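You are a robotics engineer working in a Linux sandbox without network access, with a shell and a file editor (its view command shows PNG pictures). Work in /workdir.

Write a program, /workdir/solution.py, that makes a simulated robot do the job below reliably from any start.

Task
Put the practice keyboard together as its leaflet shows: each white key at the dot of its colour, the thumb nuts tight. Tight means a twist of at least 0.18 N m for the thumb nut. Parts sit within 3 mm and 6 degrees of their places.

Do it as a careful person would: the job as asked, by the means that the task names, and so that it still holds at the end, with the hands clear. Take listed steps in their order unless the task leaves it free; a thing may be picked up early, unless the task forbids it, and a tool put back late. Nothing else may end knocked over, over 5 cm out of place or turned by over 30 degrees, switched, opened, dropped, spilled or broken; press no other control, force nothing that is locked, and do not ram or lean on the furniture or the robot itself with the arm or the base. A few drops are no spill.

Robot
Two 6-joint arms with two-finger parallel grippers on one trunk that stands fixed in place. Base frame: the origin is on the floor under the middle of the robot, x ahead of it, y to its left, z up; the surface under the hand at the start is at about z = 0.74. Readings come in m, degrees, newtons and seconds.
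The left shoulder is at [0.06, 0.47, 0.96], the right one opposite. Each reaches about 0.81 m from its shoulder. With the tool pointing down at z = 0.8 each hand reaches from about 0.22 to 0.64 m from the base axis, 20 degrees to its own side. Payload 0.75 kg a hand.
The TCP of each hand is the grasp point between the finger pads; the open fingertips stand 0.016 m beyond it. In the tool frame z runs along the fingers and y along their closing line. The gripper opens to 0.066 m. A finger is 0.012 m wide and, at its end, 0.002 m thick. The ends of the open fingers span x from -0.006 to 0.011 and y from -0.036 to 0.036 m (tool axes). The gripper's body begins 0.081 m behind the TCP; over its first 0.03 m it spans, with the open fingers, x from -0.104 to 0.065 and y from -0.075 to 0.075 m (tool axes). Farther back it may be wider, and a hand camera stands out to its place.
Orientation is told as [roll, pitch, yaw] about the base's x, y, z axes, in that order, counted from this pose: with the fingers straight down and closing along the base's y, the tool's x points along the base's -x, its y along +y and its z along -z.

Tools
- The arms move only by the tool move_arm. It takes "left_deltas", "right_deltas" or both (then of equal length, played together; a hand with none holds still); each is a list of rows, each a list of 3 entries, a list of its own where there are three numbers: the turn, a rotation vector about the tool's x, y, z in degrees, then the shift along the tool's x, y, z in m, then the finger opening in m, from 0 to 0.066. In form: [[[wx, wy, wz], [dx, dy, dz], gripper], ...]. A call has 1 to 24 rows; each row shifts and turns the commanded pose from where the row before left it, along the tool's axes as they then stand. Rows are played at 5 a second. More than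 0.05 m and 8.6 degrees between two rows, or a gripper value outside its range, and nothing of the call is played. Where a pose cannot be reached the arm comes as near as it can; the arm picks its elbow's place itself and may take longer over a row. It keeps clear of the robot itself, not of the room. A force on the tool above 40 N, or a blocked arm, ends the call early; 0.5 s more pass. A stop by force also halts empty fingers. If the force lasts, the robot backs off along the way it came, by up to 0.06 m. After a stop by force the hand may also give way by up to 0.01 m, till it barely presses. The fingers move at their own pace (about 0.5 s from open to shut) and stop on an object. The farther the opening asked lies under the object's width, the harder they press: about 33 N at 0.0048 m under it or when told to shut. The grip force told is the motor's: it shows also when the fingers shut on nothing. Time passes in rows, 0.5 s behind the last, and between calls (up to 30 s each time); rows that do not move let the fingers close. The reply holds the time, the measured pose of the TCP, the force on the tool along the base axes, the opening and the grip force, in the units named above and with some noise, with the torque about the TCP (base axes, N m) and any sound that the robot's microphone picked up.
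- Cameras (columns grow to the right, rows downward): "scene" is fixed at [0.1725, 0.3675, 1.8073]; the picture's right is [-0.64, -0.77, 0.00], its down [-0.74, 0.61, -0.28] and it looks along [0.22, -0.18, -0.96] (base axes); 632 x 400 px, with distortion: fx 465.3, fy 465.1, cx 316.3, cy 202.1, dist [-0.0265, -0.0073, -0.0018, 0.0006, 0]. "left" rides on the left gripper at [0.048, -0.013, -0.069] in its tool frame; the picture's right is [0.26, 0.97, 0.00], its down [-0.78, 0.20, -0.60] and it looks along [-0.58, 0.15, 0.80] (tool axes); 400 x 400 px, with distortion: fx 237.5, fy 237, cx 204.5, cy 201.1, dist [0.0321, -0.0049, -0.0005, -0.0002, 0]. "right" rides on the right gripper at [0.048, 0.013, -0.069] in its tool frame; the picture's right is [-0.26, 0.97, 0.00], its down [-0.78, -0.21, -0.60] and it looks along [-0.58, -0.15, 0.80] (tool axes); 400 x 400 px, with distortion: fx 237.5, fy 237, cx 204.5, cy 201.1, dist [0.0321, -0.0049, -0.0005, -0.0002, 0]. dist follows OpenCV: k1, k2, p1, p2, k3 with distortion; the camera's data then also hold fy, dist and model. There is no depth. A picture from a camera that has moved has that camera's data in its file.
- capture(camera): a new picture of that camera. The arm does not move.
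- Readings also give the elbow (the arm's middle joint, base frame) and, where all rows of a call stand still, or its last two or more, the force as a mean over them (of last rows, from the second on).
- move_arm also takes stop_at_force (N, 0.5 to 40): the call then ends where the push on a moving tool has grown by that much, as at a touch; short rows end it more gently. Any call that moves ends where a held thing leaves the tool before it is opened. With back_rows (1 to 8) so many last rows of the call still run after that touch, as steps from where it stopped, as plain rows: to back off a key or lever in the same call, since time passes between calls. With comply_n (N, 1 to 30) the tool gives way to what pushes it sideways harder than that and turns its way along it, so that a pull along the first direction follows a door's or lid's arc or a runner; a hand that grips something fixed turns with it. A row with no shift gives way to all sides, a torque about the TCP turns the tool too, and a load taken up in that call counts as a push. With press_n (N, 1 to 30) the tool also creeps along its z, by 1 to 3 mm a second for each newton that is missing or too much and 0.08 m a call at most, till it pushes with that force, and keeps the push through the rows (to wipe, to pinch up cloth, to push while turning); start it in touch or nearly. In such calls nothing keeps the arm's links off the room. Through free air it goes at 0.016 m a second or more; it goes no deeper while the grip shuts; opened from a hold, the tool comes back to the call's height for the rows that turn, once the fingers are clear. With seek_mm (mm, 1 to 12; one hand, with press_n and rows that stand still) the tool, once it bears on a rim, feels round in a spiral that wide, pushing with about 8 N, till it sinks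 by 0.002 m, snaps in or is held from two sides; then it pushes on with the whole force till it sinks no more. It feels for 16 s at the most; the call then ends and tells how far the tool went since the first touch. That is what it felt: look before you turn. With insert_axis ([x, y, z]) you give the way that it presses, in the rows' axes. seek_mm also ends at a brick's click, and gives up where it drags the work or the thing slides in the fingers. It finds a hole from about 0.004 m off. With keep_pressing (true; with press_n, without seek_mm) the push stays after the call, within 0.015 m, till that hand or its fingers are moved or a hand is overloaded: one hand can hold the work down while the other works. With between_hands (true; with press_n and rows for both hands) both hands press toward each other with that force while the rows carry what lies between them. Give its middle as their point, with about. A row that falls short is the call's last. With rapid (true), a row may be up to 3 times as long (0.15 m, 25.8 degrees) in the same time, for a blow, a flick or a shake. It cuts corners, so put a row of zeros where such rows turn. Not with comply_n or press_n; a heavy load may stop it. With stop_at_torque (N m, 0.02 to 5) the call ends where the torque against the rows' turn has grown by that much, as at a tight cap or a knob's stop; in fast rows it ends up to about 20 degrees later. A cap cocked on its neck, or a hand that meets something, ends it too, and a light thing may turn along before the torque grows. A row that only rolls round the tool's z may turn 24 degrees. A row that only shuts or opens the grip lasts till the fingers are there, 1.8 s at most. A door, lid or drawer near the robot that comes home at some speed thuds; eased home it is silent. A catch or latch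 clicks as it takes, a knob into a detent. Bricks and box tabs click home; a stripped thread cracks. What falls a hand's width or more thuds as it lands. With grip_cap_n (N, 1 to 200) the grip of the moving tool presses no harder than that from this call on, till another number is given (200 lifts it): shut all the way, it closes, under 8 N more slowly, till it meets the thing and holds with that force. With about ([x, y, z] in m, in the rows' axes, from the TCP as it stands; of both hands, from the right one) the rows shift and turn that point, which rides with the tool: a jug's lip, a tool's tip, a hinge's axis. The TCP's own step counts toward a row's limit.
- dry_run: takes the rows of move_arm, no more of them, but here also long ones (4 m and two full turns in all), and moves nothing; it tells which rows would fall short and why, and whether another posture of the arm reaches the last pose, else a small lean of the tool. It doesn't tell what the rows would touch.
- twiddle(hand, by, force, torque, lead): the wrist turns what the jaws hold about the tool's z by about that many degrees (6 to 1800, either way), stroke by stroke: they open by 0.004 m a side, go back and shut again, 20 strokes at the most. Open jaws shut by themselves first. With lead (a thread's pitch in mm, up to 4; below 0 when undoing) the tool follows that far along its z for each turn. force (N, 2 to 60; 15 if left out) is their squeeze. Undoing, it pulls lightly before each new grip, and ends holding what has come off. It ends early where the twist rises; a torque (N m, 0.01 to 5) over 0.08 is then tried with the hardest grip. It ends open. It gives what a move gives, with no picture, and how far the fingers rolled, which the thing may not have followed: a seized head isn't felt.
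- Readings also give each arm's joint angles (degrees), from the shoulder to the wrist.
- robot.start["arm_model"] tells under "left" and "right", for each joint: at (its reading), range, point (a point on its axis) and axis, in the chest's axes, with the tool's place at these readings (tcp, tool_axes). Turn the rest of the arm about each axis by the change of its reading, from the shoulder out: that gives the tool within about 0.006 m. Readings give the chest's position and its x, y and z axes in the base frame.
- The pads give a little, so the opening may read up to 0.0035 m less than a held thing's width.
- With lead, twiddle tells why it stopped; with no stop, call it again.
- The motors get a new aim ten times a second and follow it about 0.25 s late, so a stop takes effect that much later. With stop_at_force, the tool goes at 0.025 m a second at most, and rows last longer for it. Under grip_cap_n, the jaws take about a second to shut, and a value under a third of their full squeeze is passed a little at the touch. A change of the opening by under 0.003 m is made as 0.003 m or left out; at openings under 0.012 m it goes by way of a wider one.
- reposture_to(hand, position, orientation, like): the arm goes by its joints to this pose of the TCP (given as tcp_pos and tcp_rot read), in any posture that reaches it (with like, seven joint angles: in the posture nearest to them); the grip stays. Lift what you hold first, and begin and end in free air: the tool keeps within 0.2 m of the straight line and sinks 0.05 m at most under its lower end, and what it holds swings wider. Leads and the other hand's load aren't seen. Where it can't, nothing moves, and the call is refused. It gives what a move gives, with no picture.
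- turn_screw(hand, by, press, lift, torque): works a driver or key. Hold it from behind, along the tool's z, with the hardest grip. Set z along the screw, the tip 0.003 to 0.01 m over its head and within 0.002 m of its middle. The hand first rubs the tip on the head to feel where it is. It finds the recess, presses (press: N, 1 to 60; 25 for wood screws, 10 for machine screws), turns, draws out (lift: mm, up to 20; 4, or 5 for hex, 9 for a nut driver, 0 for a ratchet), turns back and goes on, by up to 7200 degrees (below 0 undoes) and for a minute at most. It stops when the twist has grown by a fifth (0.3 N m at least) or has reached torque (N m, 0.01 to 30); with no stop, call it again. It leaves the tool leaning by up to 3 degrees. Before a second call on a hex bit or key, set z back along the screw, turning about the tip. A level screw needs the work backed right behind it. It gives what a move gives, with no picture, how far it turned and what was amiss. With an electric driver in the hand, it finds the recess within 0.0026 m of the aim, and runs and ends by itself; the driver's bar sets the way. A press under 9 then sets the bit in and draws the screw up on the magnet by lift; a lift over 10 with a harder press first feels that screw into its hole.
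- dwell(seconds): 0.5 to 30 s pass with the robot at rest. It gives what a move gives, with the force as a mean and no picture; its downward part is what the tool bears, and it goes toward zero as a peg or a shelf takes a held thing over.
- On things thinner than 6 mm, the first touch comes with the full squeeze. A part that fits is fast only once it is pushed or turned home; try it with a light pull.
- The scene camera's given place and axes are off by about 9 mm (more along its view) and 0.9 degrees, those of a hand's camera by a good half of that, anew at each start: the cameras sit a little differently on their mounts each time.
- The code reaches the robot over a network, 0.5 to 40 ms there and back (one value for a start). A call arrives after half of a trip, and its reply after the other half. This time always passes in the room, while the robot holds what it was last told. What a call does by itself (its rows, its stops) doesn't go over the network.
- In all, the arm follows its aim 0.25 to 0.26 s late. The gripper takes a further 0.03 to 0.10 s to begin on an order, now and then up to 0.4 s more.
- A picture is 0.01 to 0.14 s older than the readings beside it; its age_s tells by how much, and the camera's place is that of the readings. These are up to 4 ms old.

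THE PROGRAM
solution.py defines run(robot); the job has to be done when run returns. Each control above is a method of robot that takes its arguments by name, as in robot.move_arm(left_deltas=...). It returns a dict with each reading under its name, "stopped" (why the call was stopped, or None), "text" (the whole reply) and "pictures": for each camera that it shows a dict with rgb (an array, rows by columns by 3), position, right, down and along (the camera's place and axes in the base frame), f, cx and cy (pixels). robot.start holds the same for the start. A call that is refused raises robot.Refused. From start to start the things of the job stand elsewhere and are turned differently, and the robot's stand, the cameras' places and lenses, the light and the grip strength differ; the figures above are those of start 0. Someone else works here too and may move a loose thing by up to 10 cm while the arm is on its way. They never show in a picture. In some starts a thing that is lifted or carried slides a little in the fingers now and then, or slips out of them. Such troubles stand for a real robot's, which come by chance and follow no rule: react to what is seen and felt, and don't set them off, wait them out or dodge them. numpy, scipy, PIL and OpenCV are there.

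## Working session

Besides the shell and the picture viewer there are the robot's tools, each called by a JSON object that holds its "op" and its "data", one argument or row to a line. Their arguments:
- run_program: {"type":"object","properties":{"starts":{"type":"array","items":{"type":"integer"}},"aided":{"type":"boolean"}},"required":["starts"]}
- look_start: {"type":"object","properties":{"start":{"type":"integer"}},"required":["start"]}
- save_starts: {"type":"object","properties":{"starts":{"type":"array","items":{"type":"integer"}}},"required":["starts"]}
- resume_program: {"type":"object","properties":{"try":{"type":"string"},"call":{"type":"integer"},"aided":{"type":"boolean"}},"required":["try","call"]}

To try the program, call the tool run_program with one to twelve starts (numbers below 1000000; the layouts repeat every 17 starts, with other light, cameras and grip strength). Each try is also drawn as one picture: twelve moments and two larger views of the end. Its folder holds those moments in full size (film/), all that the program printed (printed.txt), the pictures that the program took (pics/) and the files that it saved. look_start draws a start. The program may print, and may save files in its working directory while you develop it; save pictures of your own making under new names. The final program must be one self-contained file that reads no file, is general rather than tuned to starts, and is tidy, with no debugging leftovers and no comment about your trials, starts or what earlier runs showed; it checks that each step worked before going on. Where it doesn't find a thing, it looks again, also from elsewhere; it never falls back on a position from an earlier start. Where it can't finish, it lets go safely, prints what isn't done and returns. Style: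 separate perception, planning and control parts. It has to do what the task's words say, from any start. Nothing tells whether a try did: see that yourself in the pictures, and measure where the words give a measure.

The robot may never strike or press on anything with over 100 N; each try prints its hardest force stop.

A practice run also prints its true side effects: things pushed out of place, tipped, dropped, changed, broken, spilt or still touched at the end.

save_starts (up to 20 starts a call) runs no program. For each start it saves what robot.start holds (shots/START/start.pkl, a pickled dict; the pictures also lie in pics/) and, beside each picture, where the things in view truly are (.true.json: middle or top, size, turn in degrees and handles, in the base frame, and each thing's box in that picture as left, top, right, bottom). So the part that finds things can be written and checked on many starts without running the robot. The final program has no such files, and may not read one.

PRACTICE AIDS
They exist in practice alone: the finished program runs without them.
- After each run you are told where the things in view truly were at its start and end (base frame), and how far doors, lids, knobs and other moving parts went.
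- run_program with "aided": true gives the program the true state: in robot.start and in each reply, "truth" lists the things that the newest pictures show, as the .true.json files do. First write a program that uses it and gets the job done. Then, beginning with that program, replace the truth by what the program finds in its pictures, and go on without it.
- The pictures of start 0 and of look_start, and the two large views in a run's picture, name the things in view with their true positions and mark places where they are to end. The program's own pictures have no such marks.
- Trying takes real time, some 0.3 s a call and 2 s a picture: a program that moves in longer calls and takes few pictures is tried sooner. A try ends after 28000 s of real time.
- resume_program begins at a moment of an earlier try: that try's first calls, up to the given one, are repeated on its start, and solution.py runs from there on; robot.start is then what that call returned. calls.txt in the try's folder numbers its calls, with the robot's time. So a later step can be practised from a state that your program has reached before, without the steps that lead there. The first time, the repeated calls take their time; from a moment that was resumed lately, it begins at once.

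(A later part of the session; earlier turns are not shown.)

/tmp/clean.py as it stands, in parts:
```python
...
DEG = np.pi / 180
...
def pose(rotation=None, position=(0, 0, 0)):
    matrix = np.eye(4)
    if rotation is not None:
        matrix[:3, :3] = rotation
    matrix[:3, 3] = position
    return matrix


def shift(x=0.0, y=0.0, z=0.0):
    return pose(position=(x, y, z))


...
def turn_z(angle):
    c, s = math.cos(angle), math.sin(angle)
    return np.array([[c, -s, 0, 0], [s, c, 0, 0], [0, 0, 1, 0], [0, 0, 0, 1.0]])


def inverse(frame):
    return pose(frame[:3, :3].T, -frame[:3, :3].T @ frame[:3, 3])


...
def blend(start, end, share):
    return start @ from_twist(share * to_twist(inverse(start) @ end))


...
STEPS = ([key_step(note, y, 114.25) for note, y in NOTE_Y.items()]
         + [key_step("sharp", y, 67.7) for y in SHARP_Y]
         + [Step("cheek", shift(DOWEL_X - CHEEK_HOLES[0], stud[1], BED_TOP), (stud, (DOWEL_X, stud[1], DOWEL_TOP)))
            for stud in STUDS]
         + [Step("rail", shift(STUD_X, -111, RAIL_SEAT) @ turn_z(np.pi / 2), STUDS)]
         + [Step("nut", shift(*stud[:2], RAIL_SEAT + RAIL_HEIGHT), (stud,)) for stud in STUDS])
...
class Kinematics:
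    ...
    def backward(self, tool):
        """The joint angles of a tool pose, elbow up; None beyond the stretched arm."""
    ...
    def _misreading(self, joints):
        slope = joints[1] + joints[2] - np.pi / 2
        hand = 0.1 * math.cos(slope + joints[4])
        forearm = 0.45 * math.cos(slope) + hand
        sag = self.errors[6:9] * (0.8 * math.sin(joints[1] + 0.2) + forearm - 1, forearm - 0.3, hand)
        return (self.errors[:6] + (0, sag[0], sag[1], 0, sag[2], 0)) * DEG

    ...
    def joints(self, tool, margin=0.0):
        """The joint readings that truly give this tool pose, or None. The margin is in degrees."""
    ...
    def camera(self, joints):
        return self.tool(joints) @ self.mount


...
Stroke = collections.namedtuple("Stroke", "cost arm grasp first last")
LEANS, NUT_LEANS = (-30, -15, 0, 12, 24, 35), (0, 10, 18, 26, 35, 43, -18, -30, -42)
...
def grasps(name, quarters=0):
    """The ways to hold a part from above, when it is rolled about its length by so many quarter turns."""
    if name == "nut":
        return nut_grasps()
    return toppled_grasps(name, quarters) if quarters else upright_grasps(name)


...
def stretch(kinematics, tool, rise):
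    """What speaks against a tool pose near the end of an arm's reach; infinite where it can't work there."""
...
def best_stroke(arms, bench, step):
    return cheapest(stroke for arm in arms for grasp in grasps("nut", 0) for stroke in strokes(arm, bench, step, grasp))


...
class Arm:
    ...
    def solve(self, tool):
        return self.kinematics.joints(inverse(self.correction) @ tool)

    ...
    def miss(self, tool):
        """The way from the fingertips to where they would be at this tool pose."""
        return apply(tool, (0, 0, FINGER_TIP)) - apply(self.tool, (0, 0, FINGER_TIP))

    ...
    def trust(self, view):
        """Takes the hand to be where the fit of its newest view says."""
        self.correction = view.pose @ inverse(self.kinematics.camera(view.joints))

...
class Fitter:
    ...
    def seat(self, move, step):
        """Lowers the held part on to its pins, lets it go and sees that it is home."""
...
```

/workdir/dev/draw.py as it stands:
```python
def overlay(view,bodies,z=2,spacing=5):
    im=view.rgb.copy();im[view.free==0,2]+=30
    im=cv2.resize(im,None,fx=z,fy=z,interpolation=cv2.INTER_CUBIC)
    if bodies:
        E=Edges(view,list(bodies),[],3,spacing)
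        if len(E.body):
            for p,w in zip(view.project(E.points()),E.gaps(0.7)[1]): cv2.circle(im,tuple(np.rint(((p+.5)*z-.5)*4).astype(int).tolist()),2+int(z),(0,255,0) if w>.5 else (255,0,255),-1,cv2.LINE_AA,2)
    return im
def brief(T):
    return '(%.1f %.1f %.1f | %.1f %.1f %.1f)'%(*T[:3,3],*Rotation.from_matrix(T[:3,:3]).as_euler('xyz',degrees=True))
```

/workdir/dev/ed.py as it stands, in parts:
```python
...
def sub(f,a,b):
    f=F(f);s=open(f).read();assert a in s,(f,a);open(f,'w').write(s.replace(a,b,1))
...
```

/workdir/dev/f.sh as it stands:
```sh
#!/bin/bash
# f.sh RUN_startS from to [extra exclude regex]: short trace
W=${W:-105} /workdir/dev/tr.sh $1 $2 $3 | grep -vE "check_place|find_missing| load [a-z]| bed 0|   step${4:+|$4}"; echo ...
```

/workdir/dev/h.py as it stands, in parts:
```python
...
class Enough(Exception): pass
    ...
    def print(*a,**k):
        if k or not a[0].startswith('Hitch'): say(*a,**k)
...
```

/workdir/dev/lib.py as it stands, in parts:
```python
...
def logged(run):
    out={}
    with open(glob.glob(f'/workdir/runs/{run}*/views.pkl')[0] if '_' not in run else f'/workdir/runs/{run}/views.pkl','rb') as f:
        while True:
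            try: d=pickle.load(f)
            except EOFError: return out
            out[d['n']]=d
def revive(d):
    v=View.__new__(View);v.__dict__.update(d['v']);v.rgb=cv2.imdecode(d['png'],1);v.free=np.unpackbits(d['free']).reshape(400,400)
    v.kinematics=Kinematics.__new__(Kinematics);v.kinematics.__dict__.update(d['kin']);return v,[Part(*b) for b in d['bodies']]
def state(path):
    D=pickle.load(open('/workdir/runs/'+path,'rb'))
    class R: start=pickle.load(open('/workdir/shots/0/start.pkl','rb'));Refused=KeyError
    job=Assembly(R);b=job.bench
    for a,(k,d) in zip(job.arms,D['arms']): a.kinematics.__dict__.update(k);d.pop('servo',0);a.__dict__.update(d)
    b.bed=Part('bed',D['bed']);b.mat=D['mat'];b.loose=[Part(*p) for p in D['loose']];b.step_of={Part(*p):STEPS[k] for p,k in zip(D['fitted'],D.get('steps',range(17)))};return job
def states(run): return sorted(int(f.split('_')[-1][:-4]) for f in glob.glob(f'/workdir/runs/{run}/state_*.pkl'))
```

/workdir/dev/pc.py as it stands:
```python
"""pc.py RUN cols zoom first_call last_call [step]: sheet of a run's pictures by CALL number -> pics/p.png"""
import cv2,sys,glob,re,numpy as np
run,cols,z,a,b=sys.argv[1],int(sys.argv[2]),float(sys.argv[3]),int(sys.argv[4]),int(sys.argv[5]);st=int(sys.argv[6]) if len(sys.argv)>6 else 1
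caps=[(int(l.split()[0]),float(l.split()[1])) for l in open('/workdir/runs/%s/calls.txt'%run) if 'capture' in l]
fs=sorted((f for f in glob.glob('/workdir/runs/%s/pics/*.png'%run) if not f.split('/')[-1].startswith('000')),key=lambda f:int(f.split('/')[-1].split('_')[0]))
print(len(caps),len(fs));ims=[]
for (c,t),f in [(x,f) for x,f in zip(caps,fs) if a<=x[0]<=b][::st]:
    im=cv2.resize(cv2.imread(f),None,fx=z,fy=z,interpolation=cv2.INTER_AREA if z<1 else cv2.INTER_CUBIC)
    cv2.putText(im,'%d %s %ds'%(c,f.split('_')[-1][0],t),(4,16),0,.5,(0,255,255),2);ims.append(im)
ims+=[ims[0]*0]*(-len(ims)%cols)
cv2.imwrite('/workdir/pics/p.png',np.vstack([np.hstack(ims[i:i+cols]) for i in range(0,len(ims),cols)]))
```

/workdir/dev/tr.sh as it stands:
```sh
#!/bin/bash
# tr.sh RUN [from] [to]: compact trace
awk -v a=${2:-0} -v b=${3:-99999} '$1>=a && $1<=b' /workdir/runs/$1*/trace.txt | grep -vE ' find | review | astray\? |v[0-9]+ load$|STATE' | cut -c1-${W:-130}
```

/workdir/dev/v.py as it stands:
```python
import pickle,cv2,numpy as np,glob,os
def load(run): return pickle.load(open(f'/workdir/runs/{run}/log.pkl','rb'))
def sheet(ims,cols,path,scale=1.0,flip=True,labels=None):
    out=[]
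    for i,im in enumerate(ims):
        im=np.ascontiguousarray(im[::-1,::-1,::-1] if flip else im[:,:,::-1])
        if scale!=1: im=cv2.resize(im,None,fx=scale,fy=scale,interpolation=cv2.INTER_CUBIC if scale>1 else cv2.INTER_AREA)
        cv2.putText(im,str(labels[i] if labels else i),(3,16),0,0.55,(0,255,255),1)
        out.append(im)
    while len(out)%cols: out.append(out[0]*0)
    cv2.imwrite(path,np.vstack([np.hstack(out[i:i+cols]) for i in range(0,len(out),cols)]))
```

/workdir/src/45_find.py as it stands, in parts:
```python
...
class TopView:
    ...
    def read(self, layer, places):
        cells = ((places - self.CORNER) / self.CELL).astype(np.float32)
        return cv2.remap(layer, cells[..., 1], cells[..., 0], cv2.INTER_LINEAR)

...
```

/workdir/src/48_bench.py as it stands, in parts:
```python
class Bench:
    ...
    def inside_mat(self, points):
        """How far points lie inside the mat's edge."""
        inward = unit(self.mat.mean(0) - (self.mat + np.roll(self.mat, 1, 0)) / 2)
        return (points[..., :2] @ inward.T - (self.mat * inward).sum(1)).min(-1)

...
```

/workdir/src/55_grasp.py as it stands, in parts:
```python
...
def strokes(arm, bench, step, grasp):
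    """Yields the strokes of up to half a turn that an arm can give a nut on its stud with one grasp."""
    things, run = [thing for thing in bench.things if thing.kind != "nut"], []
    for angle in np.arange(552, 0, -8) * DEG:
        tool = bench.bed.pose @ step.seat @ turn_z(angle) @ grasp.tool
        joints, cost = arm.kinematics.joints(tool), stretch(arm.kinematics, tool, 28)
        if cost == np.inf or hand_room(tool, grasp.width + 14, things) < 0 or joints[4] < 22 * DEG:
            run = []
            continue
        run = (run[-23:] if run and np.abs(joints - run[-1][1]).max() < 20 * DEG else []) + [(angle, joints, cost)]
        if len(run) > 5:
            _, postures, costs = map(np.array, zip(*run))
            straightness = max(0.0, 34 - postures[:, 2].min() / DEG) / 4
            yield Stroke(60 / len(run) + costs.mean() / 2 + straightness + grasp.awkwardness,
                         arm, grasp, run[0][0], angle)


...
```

```bash
cd /workdir; cat src/75_look.py; ls runs/048_start737 | head -50
```

```text
# ======================================================================
# Control: looking around
# ======================================================================

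class Trouble(Exception):
    """A step didn't work out as it should."""


class Lookout:
    """Takes the hands to where they are needed, one at a time, and keeps the bench up to date from their cameras."""

    def __init__(self, arms, bench):
        self.arms, self.bench = arms, bench
        self.overview = None

    def park(self, arm):
        if np.abs(arm.joints - arm.parked).max() > 8 * DEG:
            arm.travel(arm.parked, self.bench.level + HIGH_ENOUGH)

    def send(self, arm, joints):
        """Takes one arm to a posture, with the other out of its way."""
        for other in self.arms:
            if other is not arm:
                self.park(other)
        if joints is None or not arm.travel(joints, self.bench.level + HIGH_ENOUGH):
            raise Trouble(f"the {arm.side} arm did not get through")

    def look_at(self, arm, target, distances, used=()):
        """A view of a target from a good place; None if the arm has none, or has its hand full."""
        directions = [unit(target - view.pose[:3, 3]) for view in used]
        joints, _ = best_vantage(arm.kinematics, arm.joints, np.array(target), self.bench.level, distances, directions)
        if joints is None or arm.held:
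            return None
        arm.opening = WIDE_OPEN
        self.send(arm, joints)
        return arm.picture()

    def look_over(self, place, count, distance):
        """Up to so many views of a place from different sides, by the nearest empty hand that can take them."""
        views = []
        for arm in sorted(self.arms, key=lambda arm: np.linalg.norm(arm.kinematics.shoulder - place)):
            while len(views) < count and (view := self.look_at(arm, place, (distance, distance + 50), views)):
                views.append(view)
        return views

    def scan(self, arm, offset=0):
        """Views of the arm's half of the table."""
        side = np.sign(arm.kinematics.shoulder[1])
        rows = [(x, side * (y - offset), self.bench.level)
                for k, y in enumerate((560, 400, 230, 60)[int(side < 0):]) for x in (320, 510)[::(-1) ** k]]
        return [view for view in (self.look_at(arm, target, (270,)) for target in rows) if view]

    def survey(self):
        """Finds the bed, learns each arm's errors from many looks at it, and finds the parts."""
        bench, views, locked = self.bench, [], []
        for arm in self.arms:
            views += self.scan(arm)
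        for arm in self.arms[::-1]:
            views += self._study_bed(arm, views, locked)
        for view in views:
            view.pose = view.pose if view in locked else view.kinematics.camera(view.joints)
            view.hide_fingers(WIDE_OPEN, 9)
        bench.outline_mat(views)
        find_parts(views, bench)
        self._refine(views)
        find_parts(views, bench)

    def _first_lock(self, views):
        """One of these views that shows the bed well, set in the bed's world."""
        for view in sorted(views, key=lambda view: -surface_odds(view)[..., SURFACES.index("walnut")].sum())[:6]:
            view.hide_fingers(WIDE_OPEN, 16)
            bed = find_bed(view, self.bench.level)
            if bed:
                self.bench.bed = self.bench.bed or bed
                view.pose = self.bench.bed.pose @ inverse(bed.pose) @ view.pose
                return view
        return None

    def _study_bed(self, arm, earlier, locked):
        """Takes varied views of the bed and calibrates the arm on them. Adds those that show the bed to `locked`."""
        bench, side = self.bench, np.sign(arm.kinematics.shoulder[1])
        for other in [None] + self.arms:
            if not bench.bed:
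                self._first_lock(self.scan(other, 85) if other else earlier)
        if not bench.bed:
            raise Trouble("the key bed is nowhere to be seen")
        target = apply(bench.bed.pose, (-25, 0, BED_TOP))
        target[1] = side * max(side * target[1] + 25, -50)
        views = []
        for joints in varied_vantages(arm.kinematics, [target], bench.level, 8)[::-1 if arm.joints[5] > 0 else 1]:
            self.send(arm, joints)
            views.append(arm.picture())
        waiting = [view for view in views + earlier if view.kinematics is arm.kinematics]
        own = [self._first_lock(waiting)]
        if own[0] is None:
            raise Trouble(f"the {arm.side} camera does not find the key bed")
        waiting.remove(own[0])
        arm.gain /= colour_excess(own, bench.bed)
        calibrate(locked + own, [bench.bed])
        while waiting:
            view = min(waiting, key=lambda view: min(np.abs(view.joints - known.joints).sum() for known in own))
            waiting.remove(view)
            view.pose = arm.kinematics.camera(view.joints)
            view.hide_fingers(WIDE_OPEN, 16)
            if lock(view, [bench.bed], 10 if len(own) < 4 else 5, 4) > LOCKED:
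                own.append(view)
                if len(own) < 5:
                    calibrate(locked + own, [bench.bed])
        locked += own
        calibrate(locked, [bench.bed])
        arm.gain /= colour_excess(own, bench.bed)
        trace("calibrated", arm.side, len(own), arm.kinematics.errors.round(2), arm.gain.round(2))
        return views

    def _refine(self, views):
        """Calibrates once more, with the parts that lie flat on the mat as further landmarks."""
        bench = self.bench
        flat = [part for part in bench.loose if part.pose[2, 2] > 0.997
                and abs(apply(part.pose, part.shape.middle * (1, 0, 0))[2] - bench.level) < 4]
        for part in flat:
            middle = part.shape.middle * (1, 1, 0)
            part.pose = shift(*part.middle[:2], bench.level) @ turn_z(heading(part.pose)) @ shift(*-middle)
        landmarks = [bench.bed] + flat
        for reach in (6, 3):
            calibrate(views, landmarks, reach)
        for view in views:
            view.hide_fingers(WIDE_OPEN)
        trace("refined", [arm.kinematics.errors.round(2) for arm in self.arms], np.std([slack(v).moved / [1, 1, 1, DEG, DEG, DEG] for v in views], 0).round(2))

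    def check_bed(self):
        """Finds out where the bed is now, and keeps that view of it as the overview."""
        for aside in (0, -90, 90):
            for view in self.look_over(apply(self.bench.bed.pose, (-15, aside, KEY_SEAT)), 1, 270):
                found = follow_bed(view, self.bench)
                trace_view(view, [self.bench.bed] + self.bench.fitted, "check_bed %s %s" % (found, brief(self.bench.bed.pose)))
                if found:
                    self.overview = view
                    return
        raise Trouble("the key bed is nowhere to be seen")

    def check_place(self, place, again=True):
        """Looks closely at the loose parts around a place, and once more where that leaves a doubt."""
        views = self.look_over(np.r_[place[:2], min(place[2], self.bench.level + 40)], 3, 240)
        hints = review(views, self.bench)
        trace_views(views, self.bench.loose, "check_place %s" % self.bench.missing())
        if again and hints:
            self.check_place(hints[0], again=False)

    def find_missing(self):
        """Searches the bed and the whole table for as long as a part is missing."""
        if self.bench.missing():
            self.check_place(self.bench.bed.middle)
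        for offset, arm in itertools.product((85, 0), self.arms):
            if self.bench.missing():
                views = self.scan(arm, offset)
                hints = review(views, self.bench)
                trace_views(views, self.bench.loose, "find_missing %s" % self.bench.missing())
                for place in hints:
                    self.check_place(place, again=False)

    def knocked_out(self):
        """The part that is missing from its seat in a new overview, and also from three more sides; or None."""
        suspects, self.overview = astray([self.overview] if self.overview else [], self.bench), None
        views = self.look_over(suspects[0].middle, 3, 240) if suspects else []
        for view in views:
            close_in(view, self.bench)
        trace_views(views, [self.bench.bed] + self.bench.fitted, "knocked_out")
        return next(iter(astray(views, self.bench)), None)

    def sight_part(self, arm, part):
        """Looks at a loose part from where the hand is. Returns whether it lies about where it was believed to."""
        view, others = arm.picture(), self.bench.apart_from(part)
        rating = rate_along([view], part, others)
        trace_view(view, [part], "part %s %.2f" % (part.name, rating))
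        if turned_round([view], part, others):
            return False
        return rating > (0.22 if part.on_edge else 0.35 if self.bench.perched(part) else LIKELY[part.kind] - 0.04)

    def sight_offer(self, taker, giver):
        """Measures, from one hand, where the other holds its part."""
        view, part = taker.picture(), giver.held
        points = hand_points(round(giver.width))[0]
        fingers = points[:, 2] > -75
        for portion in (points[:, 2] < -60, fingers & (points[:, 1] > 0), fingers & (points[:, 1] < 0)):
            view.blank(view.free, apply(giver.tool, points[portion]), 5)
        rating = rate_aloft(view, part, giver.tool)
        trace_view(view, [part], "offer %.2f %s" % (rating, brief(inverse(giver.tool @ giver.hold) @ part.pose)))
        if rating < 0.3:
            raise Trouble(f"the {part.name} has slipped")

    def fit_load(self, arm, view, holds=()):
        """Tries ways in which the part may sit in the fingers, and keeps the best. Returns whether any of them fits."""
        part, pad, best = arm.held, shift(PAD_MIDDLE, 0, 10), (0.0, arm.hold)
        slides = [pad @ shift(x, 0, z) @ turn_y(pitch * DEG) @ inverse(pad) @ arm.hold
                  for x, z in ((0, 0), (0, 5), (7, 0), (-7, 0)) for pitch in (0, -6, 6, -13, 13, -21, 21)]
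        for hold in [arm.hold, *holds, *slides[1:]]:
            part.pose = arm.tool @ hold
            support = fit_edges([view], [part], [in_hand(part, arm.tool, 1.5)], reaches=(12, 6, 3), spacing=4)[part]
            rating = support.rating + 0.06 * (hold is arm.hold)
            best = max(best, (rating, inverse(arm.tool) @ part.pose), key=lambda entry: entry[0])
            if rating > 0.76:
                break
        trace("load", part.name, round(best[0], 2), brief(best[1] @ inverse(arm.hold)), arm.width)
        arm.hold = best[1]
        part.pose = arm.tool @ arm.hold
        trace_view(view, [part], "load")
        return best[0] > 0.39

    def sight_load(self, arm, holds=()):
        """Measures how the part sits in the fingers."""
        if not arm.holding or not self.fit_load(arm, arm.picture(), holds):
            raise Trouble(f"the {arm.held.name} has slipped")
        if arm.errand.final and arm.width > arm.errand.grasp.width + 1.2:
            raise Trouble(f"the {arm.held.name} sits askew in the fingers")

    def sight_bed(self, arm, first=False):
        """Measures where the hand and its load are over the bed."""
        part, bench = arm.held, self.bench
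        if not arm.holding:
            raise Trouble(f"the {part.name} has slipped")
        view = arm.picture()
        if not self.fit_load(arm, view):
            raise Trouble(f"the {part.name} has slipped")
        if first:
            close_in(view, bench, [part])
            arm.trust(view)
        stand_ins, plays = ([], []) if part.kind in ("key", "sharp") else bench.stand_ins()
        landmarks, camera = [bench.bed] + stand_ins, slack(view, [part])
        freedoms = [camera, in_hand(part, arm.tool, 0.5), bench.sliding(stand_ins, 1.5 if first else 0.6)] + plays
        support = fit_edges([view], landmarks + [part], freedoms,
                            [] if stand_ins else bench.fitted, (5, 3), 6 if stand_ins else 4)
        found = pooled([support[landmark] for landmark in landmarks])
        trace_view(view, [bench.bed, part] + (stand_ins or bench.fitted), "bed %.2f all %.2f %d load %.2f %s" % (support[bench.bed].share, *found[:2], support[part].rating, (camera.moved / [1, 1, 1, DEG, DEG, DEG]).round(1)))
        if found.share < (0.41 if first else 0.25):
            raise Trouble("the key bed is not where it was")
        arm.trust(view)
        arm.hold = inverse(arm.tool) @ part.pose

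    def sight_seated(self, arm, part, seat):
        """Measures from two sides how far a part that was let go is off its seat; infinite if it isn't seen."""
        bench, middle, views, rated = self.bench, shift(*part.shape.middle), [arm.picture()], []
        views += filter(None, [self.look_at(arm, part.middle, (190, 230, 270), views)])
        stand_ins, plays = bench.stand_ins()
        fit_edges(views, [bench.bed] + stand_ins,
                  [slack(view) for view in views] + plays + [bench.sliding(stand_ins, 1.0)], [part], (8, 3), 7)
        for lift, pitch in ((0, 0), (5, 0), (11, 0), (18, 0), (9, 5), (9, -5), (25, 0), (25, 5), (20, -12)):
            part.pose = bench.bed.pose @ shift(z=lift) @ seat @ middle @ turn_y(pitch * DEG) @ inverse(middle)
            rating = rate(views, part, [bench.bed] + stand_ins, (6, 3), resting([part], 0.9, 0.7, lift=2.5, tilt=0.9))
            off = misfit(part, bench.bed.pose @ seat)
            rated.append((rating - 0.006 * min(off, 8), off, part.pose))
            if rating > 0.6 and off < 1.8:
                break
        rating, off, part.pose = max(rated, key=lambda entry: entry[0])
        trace("seated", [np.round(entry[:2], 2).tolist() for entry in rated[:3]], round(rating, 2), brief(inverse(bench.bed.pose @ seat @ middle) @ part.pose @ middle))
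        trace_views(views, [bench.bed] + stand_ins + [part], "seated")
        self.overview = views[-1]
        return off if rating > 0.4 and not turned_round(views, part, [bench.bed] + stand_ins) else np.inf

    def sight_nut(self, arm, nut, felt=False):
        """Measures where the hand is over a nut on its stud, and how high the nut is.

        Glare can hide most of a nut's outline, so less of it will do when the fingers have just felt the nut.
        """
        bench, view = self.bench, arm.picture()
        on_stud = inverse(bench.bed.pose) @ nut.pose
        close_in(view, bench)
        freedoms = [slack(view), bench.sliding([], 1.0), resting([nut], 0.3, 0.1, lift=2, tilt=0.3)]
        support = fit_edges([view], [bench.bed] + bench.fitted, freedoms, reaches=(9, 5, 3), spacing=6)
        trace_view(view, [bench.bed] + bench.fitted, "nut %.2f all %.2f %s" % (support[nut].share, pooled(support.values()).share, brief(inverse(self.bench.bed.pose) @ nut.pose)))
        seen = pooled(support.values()).share > 0.42 and support[nut].share > (0.15 if felt else 0.33)
        if seen:
            on_stud[2, 3] = nut.pose[2, 3] - bench.level
        nut.pose = bench.bed.pose @ on_stud
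        if not seen:
            raise Trouble("the nut is not where it was")
        arm.trust(view)
calls.txt
film
film.png
moves.pkl
moves.txt
pics
printed.txt
solution.py
state_1005.pkl
state_1013.pkl
state_1022.pkl
state_1030.pkl
state_1039.pkl
state_118.pkl
state_145.pkl
state_171.pkl
state_182.pkl
state_209.pkl
state_235.pkl
state_253.pkl
state_279.pkl
state_306.pkl
state_324.pkl
state_353.pkl
state_373.pkl
state_401.pkl
state_430.pkl
state_455.pkl
state_484.pkl
state_511.pkl
state_531.pkl
state_563.pkl
state_596.pkl
state_626.pkl
state_65.pkl
state_650.pkl
state_767.pkl
state_791.pkl
state_801.pkl
state_92.pkl
state_952.pkl
state_961.pkl
state_969.pkl
state_978.pkl
state_987.pkl
state_996.pkl
trace.txt
views.pkl
```

```bash
cd /workdir; cat > /tmp/t737.py <<'E'
exec(open('/workdir/dev/lib.py').read())
job=state('048_start737/state_961.pkl')
b=job.bench
step=STEPS[-1] if STEPS[-1].seat[1,3]<0 else STEPS[-2]
print(step.seat[:3,3])
pl=best_stroke(job.arms,b,step)
print(pl.cost,pl.arm.side,pl.first/DEG,pl.last/DEG)
k=pl.arm.kinematics
print(k.limits/DEG)
for a in np.arange(pl.first+16*DEG,pl.last-17*DEG,-8*DEG):
    t=b.bed.pose@step.seat@turn_z(a)@pl.grasp.tool
    j=k.joints(t)
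    print(round(a/DEG), None if j is None else (j/DEG).round(1), round(stretch(k,t,28),2))
L=logged('048_start737')
for n in (268,270,271,287,289,291,299):
    v,bodies=revive(L[n])
    corr=v.pose@inverse(v.kinematics.camera(v.joints))
    t=b.bed.pose@step.seat@turn_z(pl.first)@pl.grasp.tool
    t2=inverse(corr)@t
    j=k.backward(t2); 
    print(n,(v.joints/DEG).round(1),(t2-t)[:3,3].round(1), None if j is None else ((j-k._misreading(j))/DEG).round(1))
E
python3 /tmp/t737.py; grep -n "^ *94[6-9]\|^ *95[0-6]" runs/048_start737/moves.txt | cut -c1-250 | head -20
```

```text
[ 50.6 -98.   68.5]
8.18220623576208 right 296.0 152.0
[[-175.  175.]
 [-104.   70.]
 [   2.  178.]
 [-175.  175.]
 [  17.  126.]
 [-175.  175.]]
312 None inf
304 None inf
296 [ 34.5  65.7  27.6  30.3  83.6 -85.6] 7.99
288 [ 34.8  59.   40.9  30.5  73.8 -81.8] 4.93
280 [ 35.2  54.6  49.6  30.5  65.9 -76.5] 2.75
272 [ 35.9  51.2  56.3  30.   58.9 -70.2] 1.38
264 [ 36.8  48.4  61.7  28.7  52.6 -62.9] 0.7
256 [ 37.8  46.2  66.   26.5  46.9 -54.4] 0.54
248 [ 39.1  44.5  69.3  23.   41.9 -44.3] 0.53
240 [ 40.4  43.2  71.7  17.9  37.8 -32.5] 0.52
232 [ 41.9  42.4  73.3  11.   35.  -18.9] 0.52
224 [43.5 42.  74.   2.9 33.6 -4. ] 0.52
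216 [45.1 42.1 73.8 -5.6 33.9 11.3] 0.52
208 [ 46.6  42.6  72.8 -13.3  35.9  25.8] 0.52
200 [ 48.1  43.6  70.9 -19.5  39.2  38.7] 0.53
192 [ 49.4  45.1  68.1 -24.   43.7  49.8] 0.53
184 [ 50.6  47.   64.4 -27.   49.   59.2] 0.55
176 [ 51.6  49.4  59.8 -28.8  55.   67.3] 0.89
168 [ 52.4  52.4  53.9 -29.7  61.6  74.1] 1.82
160 [ 52.9  56.2  46.6 -30.   68.8  80.1] 3.49
152 [ 53.3  61.2  36.6 -29.9  77.2  84.9] 6.01
144 None inf
136 None inf
268 [ 34.9  61.3  28.   29.9  85.9 -83. ] [ 0.3 -0.3 -0.8] [ 34.5  66.1  27.   30.2  84.  -85.4]
270 [ 34.7  60.4  32.1  30.2  84.2 -83.9] [ 0.3  0.3 -0.6] [ 34.5  66.4  26.4  30.2  84.2 -85.2]
271 [ 34.6  63.1  31.7  30.4  82.1 -85.3] [ 0.2  0.2 -0.4] [ 34.5  66.   27.3  30.3  83.7 -85.5]
287 [ 34.5  67.8  23.5  30.5  85.6 -84.8] [-1.3  0.8 -0.7] [ 34.7  65.8  27.6  30.3  83.7 -85.7]
289 [ 34.4  65.7  22.3  30.   88.2 -83.2] [ 0.4  0.5 -0.7] [ 34.5  66.5  26.2  30.3  84.3 -85.1]
291 [ 34.4  66.5  20.4  30.2  89.4 -82.4] [ 0.5  0.5 -0.7] [ 34.5  66.6  26.1  30.4  84.3 -85.1]
299 [ 34.5  66.8  19.8  30.   89.5 -82.2] [ 0.5  0.5 -0.9] [ 34.5  66.4  26.5  30.3  84.1 -85.2]
551:946 r 1 T True  q [ 39.  45.  67.  23.  43. -45.] dq [ 0.53 -0.9   1.8  -2.45 -2.69  6.58] err [ 0.23  0.1  -0.32  0.03  0.25 -0.08] miss [ 1.4 -2.4 -0.7] [11.8, 9.3, -3.0] [-0.06, 0.26, 0.15] 24.7
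552:947 r 1 T True  q [ 40.  45.  69.  21.  41. -40.] dq [ 0.49 -0.87  1.8  -2.51 -2.6   6.09] err [ 0.09  0.05 -0.16  0.62  0.17 -1.46] miss [ 1.3 -2.1 -0.7] [11.5, 8.0, -2.0] [-0.06, 0.18, 0.32] 24.7
553:948 r 1 T True  q [ 41.  44.  70.  18.  39. -33.] dq [ 0.67 -0.69  1.38 -3.57 -2.21  7.98] err [ 0.19  0.23 -0.6   0.1   0.55 -1.37] miss [ 1.1 -2.6 -0.7] [10.6, 9.5, -3.1] [-0.05, 0.24, 0.4] 24.7
554:949 r 12  True  q [ 41.  40.  67.  15.  45. -30.] dq [-0.   -0.06 -0.07 -0.03  0.13  0.05] err [ 0.07 -0.19  0.24 -0.46 -0.23  0.57] miss [-0.1  0.6 -0.5] [-0.1, -0.3, -6.3] [0.15, -0.14, -0.05] 39.5
555:950 r 15  True  q [ 10. -15. 116.  -0.  79.  10.] dq [-0.37 -0.67  0.59 -0.18  0.41  0.48] err [-0.11  0.16 -0.3  -0.15 -0.13 -0.08] miss [-2.1  0.7 -0.8] [7.4, 1.6, 1.7] [0.11, -0.22, 0.0] 39.5
556:951 l 12  True  q [-34.  30.  74. -29.  72. -56.] dq [-0.35  0.65 -0.61 -0.42 -0.11 -0.66] err [ 0.05  0.    0.1  -0.15  0.14  0.22] miss [ 0.6 -0.4  0.3] [-7.4, 6.3, -0.9] [0.17, 0.17, -0.14] 66.0
557:953 l 12  True  q [-10. -15. 116.  -0.  79. -10.] dq [ 0.39 -0.7   0.66  0.46  0.12  0.72] err [ 0.2  -0.23  0.08 -0.27 -0.1   0.25] miss [ 0.2 -0.1 -0.7] [7.5, -1.9, 0.6] [-0.1, -0.29, 0.04] 66.0
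558:954 r 20  True  q [ 34.  66.  22.  30.  88. -83.] dq [ 0.    0.83 -1.43 -0.02  0.52  0.3 ] err [-0.13  0.18 -0.1  -0.13 -0.05 -0.27] miss [-1.3  1.2  1.6] [-12.2, -8.2, -0.3] [0.09, -0.15, -0.13] 39.5
```

```bash
cd /workdir; cat > /tmp/t737.py <<'E'
exec(open('/workdir/dev/lib.py').read())
job=state('048_start737/state_961.pkl')
b=job.bench
step=STEPS[-1] if STEPS[-1].seat[1,3]<0 else STEPS[-2]
pl=best_stroke(job.arms,b,step)
arm=pl.arm;k=arm.kinematics
L=logged('048_start737')
for n in (268,289,291,293,299):
    v,bodies=revive(L[n])
    arm.joints=v.joints; arm.trust(v)
    bed=bodies[0]
    nut=[p for p in bodies if p.name=='nut'][-1]
    gap=(inverse(bed.pose@step.seat)@nut.pose)[2,3]
    t=bed.pose@step.seat@shift(z=gap)@turn_z(pl.first)@pl.grasp.tool
    print(n,gap.round(1),(v.joints/DEG).round(1),arm.miss(t).round(1),(bed.pose-b.bed.pose)[:3,3].round(1))
    for s in (0,.2,.5,.8,1):
        tt=inverse(arm.correction)@blend(arm.tool,t,s)
        j=k.backward(tt)
        print('   ',s,None if j is None else ((j-k._misreading(j-k._misreading(j)))/DEG).round(1), arm.solve(blend(arm.tool,t,s)) is not None)
E
python3 /tmp/t737.py; sed -n 555,575p runs/048_start737/moves.txt | cut -c1-200; sed -n 945,975p runs/048_start737/calls.txt | cut -c1-200
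```

```text
268 7.3 [ 34.9  61.3  28.   29.9  85.9 -83. ] [  0.7  -2.5 -38.1] [-1.3  0.3  0. ]
    0 [ 34.9  61.3  28.   29.9  85.9 -83. ] True
    0.2 [ 34.9  61.5  29.   30.   85.  -83.5] True
    0.5 [ 34.8  62.   30.1  30.1  83.8 -84.2] True
    0.8 [ 34.7  62.6  31.   30.2  82.7 -84.8] True
    1 [ 34.7  63.2  31.4  30.3  82.1 -85.2] True
289 1.5 [ 34.4  65.7  22.3  30.   88.2 -83.2] [  0.9   3.4 -27. ] [ 1.5  1.2 -0. ]
    0 [ 34.4  65.7  22.3  30.   88.2 -83.2] True
    0.2 [ 34.4  66.3  22.3  30.   87.9 -83.4] True
    0.5 [ 34.5  67.2  22.   30.1  87.4 -83.7] True
    0.8 [ 34.5  68.2  21.4  30.2  87.  -83.8] True
    1 [ 34.5  69.   20.9  30.2  86.8 -83.9] False
291 1.4 [ 34.4  66.5  20.4  30.2  89.4 -82.4] [  1.7   2.9 -28.5] [ 1.7  1.2 -0. ]
    0 [ 34.4  66.5  20.4  30.2  89.4 -82.4] True
    0.2 [ 34.4  67.   20.7  30.2  88.8 -82.8] True
    0.5 [ 34.4  67.7  20.8  30.2  88.  -83.2] True
    0.8 [ 34.5  68.6  20.7  30.3  87.4 -83.6] True
    1 [ 34.5  69.3  20.4  30.3  87.1 -83.8] False
293 1.3 [ 34.5  64.9  23.7  30.1  87.8 -83.5] [  3.4   2.6 -28.5] [ 1.5  1.3 -0. ]
    0 [ 34.5  64.9  23.7  30.1  87.8 -83.5] True
    0.2 [ 34.5  65.7  23.2  30.1  87.6 -83.6] True
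    0.5 [ 34.5  67.   22.3  30.2  87.4 -83.7] True
    0.8 [ 34.5  68.4  21.   30.2  87.3 -83.8] True
    1 [ 34.5  69.6  19.8  30.2  87.3 -83.7] False
299 1.4 [ 34.5  66.8  19.8  30.   89.5 -82.2] [  1.2   2.  -29. ] [ 1.3  1.3 -0. ]
    0 [ 34.5  66.8  19.8  30.   89.5 -82.2] False
    0.2 [ 34.5  67.   20.4  30.   88.8 -82.7] True
    0.5 [ 34.5  67.6  21.1  30.1  87.8 -83.2] True
    0.8 [ 34.6  68.3  21.4  30.2  87.  -83.8] True
    1 [ 34.6  68.8  21.4  30.2  86.5 -84.1] True
950 r 15  True  q [ 10. -15. 116.  -0.  79.  10.] dq [-0.37 -0.67  0.59 -0.18  0.41  0.48] err [-0.11  0.16 -0.3  -0.15 -0.13 -0.08] miss [-2.1  0.7 -0.8] [7.4, 1.6, 1.7] [0.11, -0.22, 0.0] 39.5
951 l 12  True  q [-34.  30.  74. -29.  72. -56.] dq [-0.35  0.65 -0.61 -0.42 -0.11 -0.66] err [ 0.05  0.    0.1  -0.15  0.14  0.22] miss [ 0.6 -0.4  0.3] [-7.4, 6.3, -0.9] [0.17, 0.17, -0.14] 66.0
953 l 12  True  q [-10. -15. 116.  -0.  79. -10.] dq [ 0.39 -0.7   0.66  0.46  0.12  0.72] err [ 0.2  -0.23  0.08 -0.27 -0.1   0.25] miss [ 0.2 -0.1 -0.7] [7.5, -1.9, 0.6] [-0.1, -0.29, 0.04] 66.0
954 r 20  True  q [ 34.  66.  22.  30.  88. -83.] dq [ 0.    0.83 -1.43 -0.02  0.52  0.3 ] err [-0.13  0.18 -0.1  -0.13 -0.05 -0.27] miss [-1.3  1.2  1.6] [-12.2, -8.2, -0.3] [0.09, -0.15, -0.13] 39.5
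957 r 2  True  q [ 34.  66.  22.  30.  88. -83.] dq [-0.    0.09 -0.52 -0.    0.37  0.21] err [ 0.01  0.13  1.07 -0.04 -0.64 -0.41] miss [0.8 0.6 7.1] [7.3, 5.2, 1.8] [-0.08, 0.19, 0.08] 47.6
958 r 3  True  q [ 34.  59.  32.  30.  86. -85.] dq [ 0.   -0.98  1.39  0.01 -0.36 -0.2 ] err [ 0.03 -0.05  0.06  0.01 -0.06  0.1 ] miss [ 0.1 -0.3 -0.3] [18.0, 12.3, 0.1] [-0.15, 0.11, 0.11] 47.6
959 r 19  True  q [ 10. -15. 115.  -0.  80.  10.] dq [-0.22 -0.67  0.75 -0.27 -0.06  0.85] err [ 0.06  0.04 -0.41 -0.03  0.17 -0.03] miss [-1.2 -0.4 -1.9] [7.1, 1.2, 2.2] [0.03, 0.08, -0.02] 47.6
960 l 12  True  q [-35.  30.  74. -29.  72. -56.] dq [-0.36  0.64 -0.6  -0.42 -0.11 -0.67] err [-0.03  0.17 -0.3   0.28  0.16 -0.27] miss [-0.7 -0.   0.4] [-7.6, 6.0, 0.3] [0.14, 0.13, -0.18] 66.0
962 l 12  True  q [-10. -15. 116.  -0.  79. -10.] dq [ 0.39 -0.7   0.66  0.46  0.12  0.73] err [ 0.22 -0.18 -0.09 -0.07  0.05  0.03] miss [-0.2 -0.8 -1.3] [6.7, -1.4, 0.5] [-0.1, -0.24, 0.02] 66.0
963 r 20  True  q [ 34.  67.  20.  30.  89. -82.] dq [ 0.    0.83 -1.43 -0.02  0.52  0.3 ] err [-0.16  1.03 -1.98  0.09  1.09  0.47] miss [-1.1  0.9  0.2] [-10.8, -8.8, 0.6] [0.04, -0.14, -0.1] 39.5
966 r 3  True  q [ 34.  59.  31.  30.  87. -84.] dq [ 0.   -1.02  1.37  0.   -0.3  -0.17] err [ 0.   -0.1   0.24 -0.   -0.27  0.01] miss [-0.3 -0.2  0.2] [18.7, 12.5, -0.7] [-0.14, 0.1, 0.08] 47.6
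967 r 19  True  q [ 10. -15. 116.   0.  80.  10.] dq [-0.22 -0.67  0.77 -0.27 -0.07  0.85] err [-0.17 -0.25 -0.14  0.07  0.17 -0.18] miss [ 0.1  0.6 -1.9] [6.7, 2.1, 1.3] [0.06, 0.04, -0.02] 47.6
968 l 12  True  q [-35.  29.  74. -29.  71. -56.] dq [-0.36  0.64 -0.6  -0.42 -0.11 -0.66] err [-0.11 -0.12  0.28  0.32 -0.18 -0.18] miss [ 0.7 -0.5  1. ] [-8.1, 6.2, -0.3] [0.17, 0.16, -0.16] 66.0
970 l 12  True  q [-10. -15. 116.   0.  79. -10.] dq [ 0.39 -0.7   0.65  0.46  0.13  0.73] err [ 0.15 -0.02 -0.02  0.02 -0.06 -0.16] miss [-0.4 -0.7 -0.2] [7.1, -1.9, 0.7] [-0.09, -0.19, -0.02] 66.0
971 r 20  True  q [ 35.  65.  24.  30.  88. -83.] dq [ 0.    0.83 -1.43 -0.02  0.52  0.3 ] err [ 0.   -0.66  1.35 -0.01 -0.51 -0.53] miss [0.8 0.6 0.2] [-14.8, -10.4, -0.2] [0.07, -0.22, -0.09] 39.5
974 r 2  True  q [ 35.  65.  21.  30.  89. -83.] dq [-0.    0.12 -0.56 -0.    0.38  0.22] err [-0.01 -0.1   0.27  0.07 -0.36 -0.09] miss [-0.5 -0.5  0.2] [-12.0, -9.3, -1.0] [0.15, -0.12, -0.07] 47.6
975 r 4  True  q [ 35.  58.  34.  30.  84. -86.] dq [ 0.   -0.5   0.84  0.01 -0.3  -0.17] err [ 0.02 -0.6   1.31  0.05 -0.72 -0.37] miss [0.9 0.3 0.7] [18.2, 12.3, -0.7] [-0.19, 0.14, 0.11] 47.6
976 r 19  True  q [ 10. -15. 116.   0.  79.  10.] dq [-0.22 -0.65  0.73 -0.27 -0.04  0.86] err [-0.15  0.04 -0.16  0.08 -0.   -0.06] miss [-0.8  0.3 -0.6] [7.8, 1.6, 2.0] [0.06, 0.22, 0.02] 47.6
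977 l 12  True  q [-35.  29.  74. -30.  71. -56.] dq [-0.36  0.64 -0.6  -0.42 -0.11 -0.66] err [-0.07 -0.05  0.13 -0.16 -0.21 -0.05] miss [ 0.4  0.9 -0. ] [-7.9, 6.0, -1.0] [0.18, 0.15, -0.17] 66.0
979 l 12  True  q [-10. -15. 115.  -0.  79. -10.] dq [ 0.39 -0.7   0.65  0.46  0.13  0.72] err [-0.12  0.15 -0.39 -0.06  0.03 -0.31] miss [-1.6  1.1 -1.3] [8.2, -2.4, 0.9] [-0.04, -0.16, 0.03] 66.0
980 r 20  True  q [ 35.  66.  22.  30.  89. -83.] dq [ 0.    0.83 -1.43 -0.02  0.52  0.3 ] err [ 0.1   0.32 -0.61 -0.23  0.31  0.22] miss [ 0.2 -0.3  0.6] [-13.2, -9.1, 0.3] [0.07, -0.17, -0.09] 39.5
945 1861.5 s move_arm
946 1862.4 s move_arm
947 1863.4 s move_arm
948 1864.3 s move_arm
949 1867.8 s move_arm
950 1871.6 s move_arm
951 1874.8 s move_arm
952 1874.8 s capture
953 1880.8 s move_arm
954 1885.6 s move_arm
955 1885.6 s capture
956 1892.3 s move_arm
957 1893.4 s move_arm
958 1894.7 s move_arm
959 1899.3 s move_arm
960 1902.5 s move_arm
961 1902.5 s capture
962 1908.5 s move_arm
963 1913.7 s move_arm
964 1913.7 s capture
965 1920.8 s move_arm
966 1922.1 s move_arm
967 1926.7 s move_arm
968 1929.8 s move_arm
969 1929.9 s capture
970 1936.0 s move_arm
971 1941.1 s move_arm
972 1941.2 s capture
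973 1948.0 s move_arm
974 1949.2 s move_arm
975 1950.7 s move_arm
```

```bash
cd /workdir; cat dev/ed.py; cat > /tmp/e1.py <<'E'
import sys; sys.path.insert(0,'/workdir/dev')
from ed import *
sub('55_grasp','''        if len(run) > 5:
            _, postures, costs = map(np.array, zip(*run))
            straightness = max(0.0, 34 - postures[:, 2].min() / DEG) / 4
            yield Stroke(60 / len(run) + costs.mean() / 2 + straightness + grasp.awkwardness,
                         arm, grasp, run[0][0], angle)
''','''        for first in range(len(run) - 5):
            angles, postures, costs = map(np.array, zip(*run[first:]))
            straightness = max(0.0, 34 - postures[:, 2].min() / DEG) / 4
            yield Stroke(60 / len(angles) + costs.mean() / 2 + straightness + grasp.awkwardness,
                         arm, grasp, angles[0], angle)
''')
E
cat > /tmp/t2.py <<'E'
exec(open('/workdir/dev/lib.py').read())
import re
for run in sorted(glob.glob('/workdir/runs/048_start*')+glob.glob('/workdir/runs/042_start*')+glob.glob('/workdir/runs/037_start410')):
    name=run.split('/')[-1]
    st=states(name)
    if not st: continue
    job=state(f'{name}/state_{st[-1]}.pkl')
    out=[]
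    for step in STEPS[-2:]:
        pl=best_stroke(job.arms,job.bench,step)
        if not pl: out.append('None');continue
        k=pl.arm.kinematics
        el=[k.joints(job.bench.bed.pose@step.seat@turn_z(a)@pl.grasp.tool)[2]/DEG for a in np.linspace(pl.first,pl.last,10)]
        out.append('%s lean%d %d..%d elbow %.0f cost %.1f'%(pl.arm.side[0],NUT_LEANS[[id(g) for g in grasps("nut",0)].index(id(pl.grasp))],round(pl.first/DEG),round(pl.last/DEG),min(el),pl.cost))
    print(name,int(name.split('start')[1])%17,' | '.join(out),flush=True)
E
python3 /tmp/t2.py > /tmp/t2_old.txt; python3 /tmp/e1.py; python3 /tmp/t2.py > /tmp/t2_new.txt; paste -d'\n' /tmp/t2_old.txt /tmp/t2_new.txt | uniq
```

```text
import glob
def F(f): return f if '/' in f else glob.glob('/workdir/src/%s*.py'%f)[0]
def sub(f,a,b):
    f=F(f);s=open(f).read();assert a in s,(f,a);open(f,'w').write(s.replace(a,b,1))
def span(f,a,z,b):
    f=F(f);s=open(f).read();i=s.index(a);j=s.index(z,i+1) if z else len(s);open(f,'w').write(s[:i]+b+s[j:])
def add(f,b): open(F(f),'a').write(b)
import re
def ws(f,a,b):
    f=F(f);s=open(f).read();p='.*?'.join(r'\s+'.join(map(re.escape,x.split())) for x in a.split('…'));m=re.search(p,s,re.S);assert m and len(m.group())<700,(f,a);open(f,'w').write(s[:m.start()]+b+s[m.end():])
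037_start410 2 l lean-18 224..72 elbow 35 cost 6.0 | r lean43 392..352 elbow 33 cost 13.5
042_start613 1 l lean0 312..128 elbow 77 cost 2.8 | l lean-30 552..432 elbow 40 cost 7.0
042_start613 1 l lean0 312..128 elbow 77 cost 2.8 | r lean-30 288..168 elbow 40 cost 7.0
042_start614 2 l lean-30 224..72 elbow 36 cost 6.3 | r lean43 392..352 elbow 35 cost 13.3
042_start615 3 l lean-18 552..424 elbow 34 cost 6.4 | r lean0 232..48 elbow 57 cost 3.0
042_start615 3 l lean-18 208..64 elbow 34 cost 6.2 | r lean0 232..48 elbow 57 cost 3.0
042_start617 5 l lean0 312..128 elbow 78 cost 2.8 | l lean-30 552..432 elbow 40 cost 7.0
042_start618 6 l lean0 312..128 elbow 61 cost 2.8 | r lean-30 296..152 elbow 34 cost 6.5
042_start620 8 l lean0 512..328 elbow 56 cost 3.1 | r lean-18 312..136 elbow 35 cost 5.4
042_start621 9 l lean0 304..120 elbow 45 cost 4.2 | r lean0 232..48 elbow 51 cost 3.6
042_start622 10 l lean0 512..328 elbow 60 cost 2.9 | r lean0 392..208 elbow 53 cost 3.4
042_start624 12 l lean0 304..120 elbow 68 cost 2.8 | r lean0 392..208 elbow 38 cost 5.0
042_start625 13 l lean0 312..128 elbow 50 cost 3.6 | r lean-30 272..176 elbow 34 cost 8.4
042_start627 15 l lean0 320..136 elbow 69 cost 2.8 | l lean-30 200..80 elbow 38 cost 7.1
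042_start628 16 l lean0 312..128 elbow 41 cost 4.7 | r lean0 240..56 elbow 39 cost 4.9
048_start726 12 l lean0 520..336 elbow 68 cost 2.8 | r lean0 392..208 elbow 36 cost 5.2
048_start727 13 l lean0 312..128 elbow 50 cost 3.6 | r lean-30 272..176 elbow 35 cost 8.3
048_start728 14 l lean-18 224..56 elbow 34 cost 5.6 | r lean-18 272..160 elbow 34 cost 7.5
048_start728 14 l lean-18 224..56 elbow 34 cost 5.6 | r lean-30 280..152 elbow 39 cost 6.7
048_start729 15 l lean0 528..344 elbow 71 cost 2.8 | l lean-30 200..80 elbow 37 cost 7.1
048_start730 16 l lean0 312..128 elbow 40 cost 4.9 | r lean0 240..56 elbow 40 cost 4.9
048_start731 0 l lean0 528..344 elbow 91 cost 2.7 | l lean0 512..328 elbow 48 cost 3.8
048_start732 1 l lean0 520..336 elbow 77 cost 2.8 | l lean-30 192..72 elbow 39 cost 7.0
048_start732 1 l lean0 520..336 elbow 77 cost 2.8 | r lean-30 288..168 elbow 42 cost 6.9
048_start733 2 l lean-30 224..72 elbow 37 cost 6.2 | r lean43 392..352 elbow 33 cost 13.6
048_start734 3 l lean-30 552..432 elbow 44 cost 6.7 | r lean0 232..48 elbow 58 cost 3.0
048_start734 3 l lean-30 208..72 elbow 42 cost 6.4 | r lean0 232..48 elbow 58 cost 3.0
048_start735 4 l lean0 304..120 elbow 41 cost 4.7 | r lean0 232..48 elbow 46 cost 4.2
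048_start736 5 l lean0 520..336 elbow 79 cost 2.8 | l lean-30 552..432 elbow 39 cost 7.0
048_start737 6 l lean0 312..128 elbow 62 cost 2.8 | r lean-30 296..152 elbow 28 cost 8.2
048_start737 6 l lean0 312..128 elbow 62 cost 2.8 | r lean-30 288..152 elbow 37 cost 6.6
```

```bash
cd /workdir; W=125 dev/f.sh 048_start729 590 640 "nudge" | cut -c1-150 | head -40; grep -E "^ *(59[5-9]|60[0-9]|61[0-2]) " runs/048_start729/moves.txt | cut -c1-230; grep -iE "thud|left the tool|slip" runs/048_start729/printed.txt | head
```

```text
590 987s   holes [[-0.5, 0.4, -21.1], [-0.4, 0.4, -25.3]] [13.1, -7.3, -3.1]
592 990s release 0.5 [ 0.1 -0.5 -0.5]
599 997s seated [[0.69, 0.52]] 0.69 (0.3 -0.3 -0.4 | -0.7 0.1 -0.0)
599 997s v222 seated
599 997s STEP nut nut left True False 1.7 (-4.5 0.0 17.8 | 180.0 -10.0 -0.0)
602 1008s v224 part nut 0.75
607 1015s gripped 24.9 [ 0.5 -0.3  0.1] 33.7
609 1017s   ! move_arm stopped in row 7 (left hand): the held thing left the tool; the commanded pose is now the measured one
609 1017s HITCH fit the nut has slipped
610 1018s   ! move_arm None heard: thud
613 1026s v226 check_bed True (482.4 154.4 750.0 | -0.0 -0.0 0.7)
621 1044s stray 0.0 nut None
628 1060s stray 0.18 nut (642.8 398.3 766.1 | -27.6 -46.6 -133.1)
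634 1072s stray 0.0 nut None
...
595 l 3  True  q [ -30.   46.   60.  -25.   63. -109.] dq [ 0.   -0.3  -0.29  0.14  0.52 -0.31] err [-0.02 -0.34  0.45 -0.16  0.09  0.3 ] miss [ 1.9 -0.3 -1.1] [-1.1, 0.2, -4.8] [-0.09, -0.13, 0.1] 37.0
598 l 7  True  q [-23.  21.  80. -27.  65. -77.] dq [ 0.24 -0.76  0.63 -0.06  0.04  1.01] err [-0.09 -0.21 -0.19  0.14  0.28 -0.41] miss [ 0.6  0.4 -2.6] [12.8, -4.9, 1.2] [0.04, 0.06, -0.04] 65.9
601 l 44  True  q [-67.  45.  68.   5.  58. 164.] dq [ 0.    0.39  0.33  0.02 -0.73 -0.04] err [ 0.02 -0.02 -0.09 -0.   -0.06 -0.06] miss [-0.5  0.6 -0.7] [0.8, -1.9, 2.7] [0.17, 0.11, 0.02] 65.9
604 l 3  True  q [-67.  47.  69.   6.  55. 164.] dq [ 0.02  0.36  0.18 -0.01 -0.51  0.01] err [-0.04 -0.04 -0.23  0.1   0.06 -0.17] miss [-0.4  1.2 -1.6] [0.6, -2.1, 3.6] [0.14, 0.09, 0.01] 44.1
605 l 7  True  q [-67.  50.  69.   6.  52. 164.] dq [ 0.    0.13  0.01  0.   -0.13 -0.  ] err [-0.09 -0.17  0.02 -0.06 -0.12 -0.04] miss [ 0.7  1.2 -1.6] [-0.6, 0.5, 2.2] [0.01, 0.02, 0.0] 44.1
606 l 1  True  q [-67.  50.  69.   6.  52. 164.] dq [ 0.09  0.17 -0.02  0.06  0.12  0.04] err [-0.09 -0.14  0.08  0.03 -0.08 -0.1 ] miss [ 0.7  0.6 -1. ] [-2.0, 2.8, 2.7] [-0.01, 0.04, 0.01] 44.1
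609 l 6  False  q [-67.  45.  69.   5.  57. 164.] dq [ 0.   -0.23 -0.09 -0.01  0.32  0.02] err [ 0.01 -0.16  0.13 -0.31 -0.02 -0.03] miss [ 0.8  0.  -0.8] [0.7, -1.1, 0.9] [0.04, -0.02, 0.02] 0.0
611 l 18  True  q [-67.  38.  64.   5.  67. 164.] dq [ 0.   -0.04 -0.07 -0.    0.11  0.01] err [-0.02 -1.47  0.4   0.27 -0.47 -0.01] miss [ -1.1   1.2 -12.5] [0.5, -2.3, -5.0] [0.03, 0.02, 0.05] 8.0
612 l 10  True  q [-45.  13.  85.  21.  64. 130.] dq [ 0.42 -0.49  0.43  0.32 -0.06 -0.67] err [ 0.05  0.18 -0.63 -0.45 -0.15  0.04] miss [-1.4  2.8 -2. ] [7.7, -8.9, 2.1] [0.12, 0.13, 0.07] 65.7
```

```bash
cd /workdir; ls runs/048_start729/film; grep -n -iE "nut|floor|drop" runs/048_start729/printed.txt | head -30; sed -n 606,612p runs/048_start729/calls.txt; python3 - <<'E'
exec(open('/workdir/dev/lib.py').read())
job=state('048_start729/state_599.pkl')
b=job.bench
print(b.mat, b.level,b.bed.middle)
for p in b.loose: print(p.name,p.middle, b.inside_mat(p.middle))
E
python3 dev/pc.py 048_start729 4 1 602 622; grep -n "609\|610" runs/048_start729/trace.txt | cut -c1-400 | head
```

```text
00_0s.png
01_90s.png
02_186s.png
03_361s.png
04_559s.png
05_962s.png
06_1185s.png
07_1620s.png
08_1992s.png
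09_2732s.png
10_3206s.png
11_3677s.png
1:A nut holds against 0.45 N m, and is seen 0.8 mm from its place.
2:Not done: fit the nut.
606 1013.8 s move_arm
607 1014.7 s move_arm
608 1014.8 s capture
609 1017.2 s move_arm
610 1018.1 s move_arm
611 1022.5 s move_arm
612 1025.8 s move_arm
[[ 280.  588.]
 [ 280. -276.]
 [ 614. -276.]
 [ 614.  588.]] 750.0074554064887 [483.37 153.11 792.31]
nut [ 365.45 -118.59  756.83] 85.45251619364063
nut [298.91 -46.35 756.83] 18.905460147313647
819 819
685:609 1017s   ! move_arm stopped in row 7 (left hand): the held thing left the tool; the commanded pose is now the measured one heard: thud / stopped in row 7 (left hand): the held thing left the tool; the commanded pose is now the measured one
686:609 1017s HITCH fit the nut has slipped
687:610 1018s   ! move_arm None heard: thud
1281:1199 2145s find nut 0.51 0.4 nut (609.6 772.8 748.1 | 0.0 0.0 128.1)
1614:1687 3033s stray 0.13 nut (610.9 166.4 789.7 | 162.7 40.0 -10.2)
```

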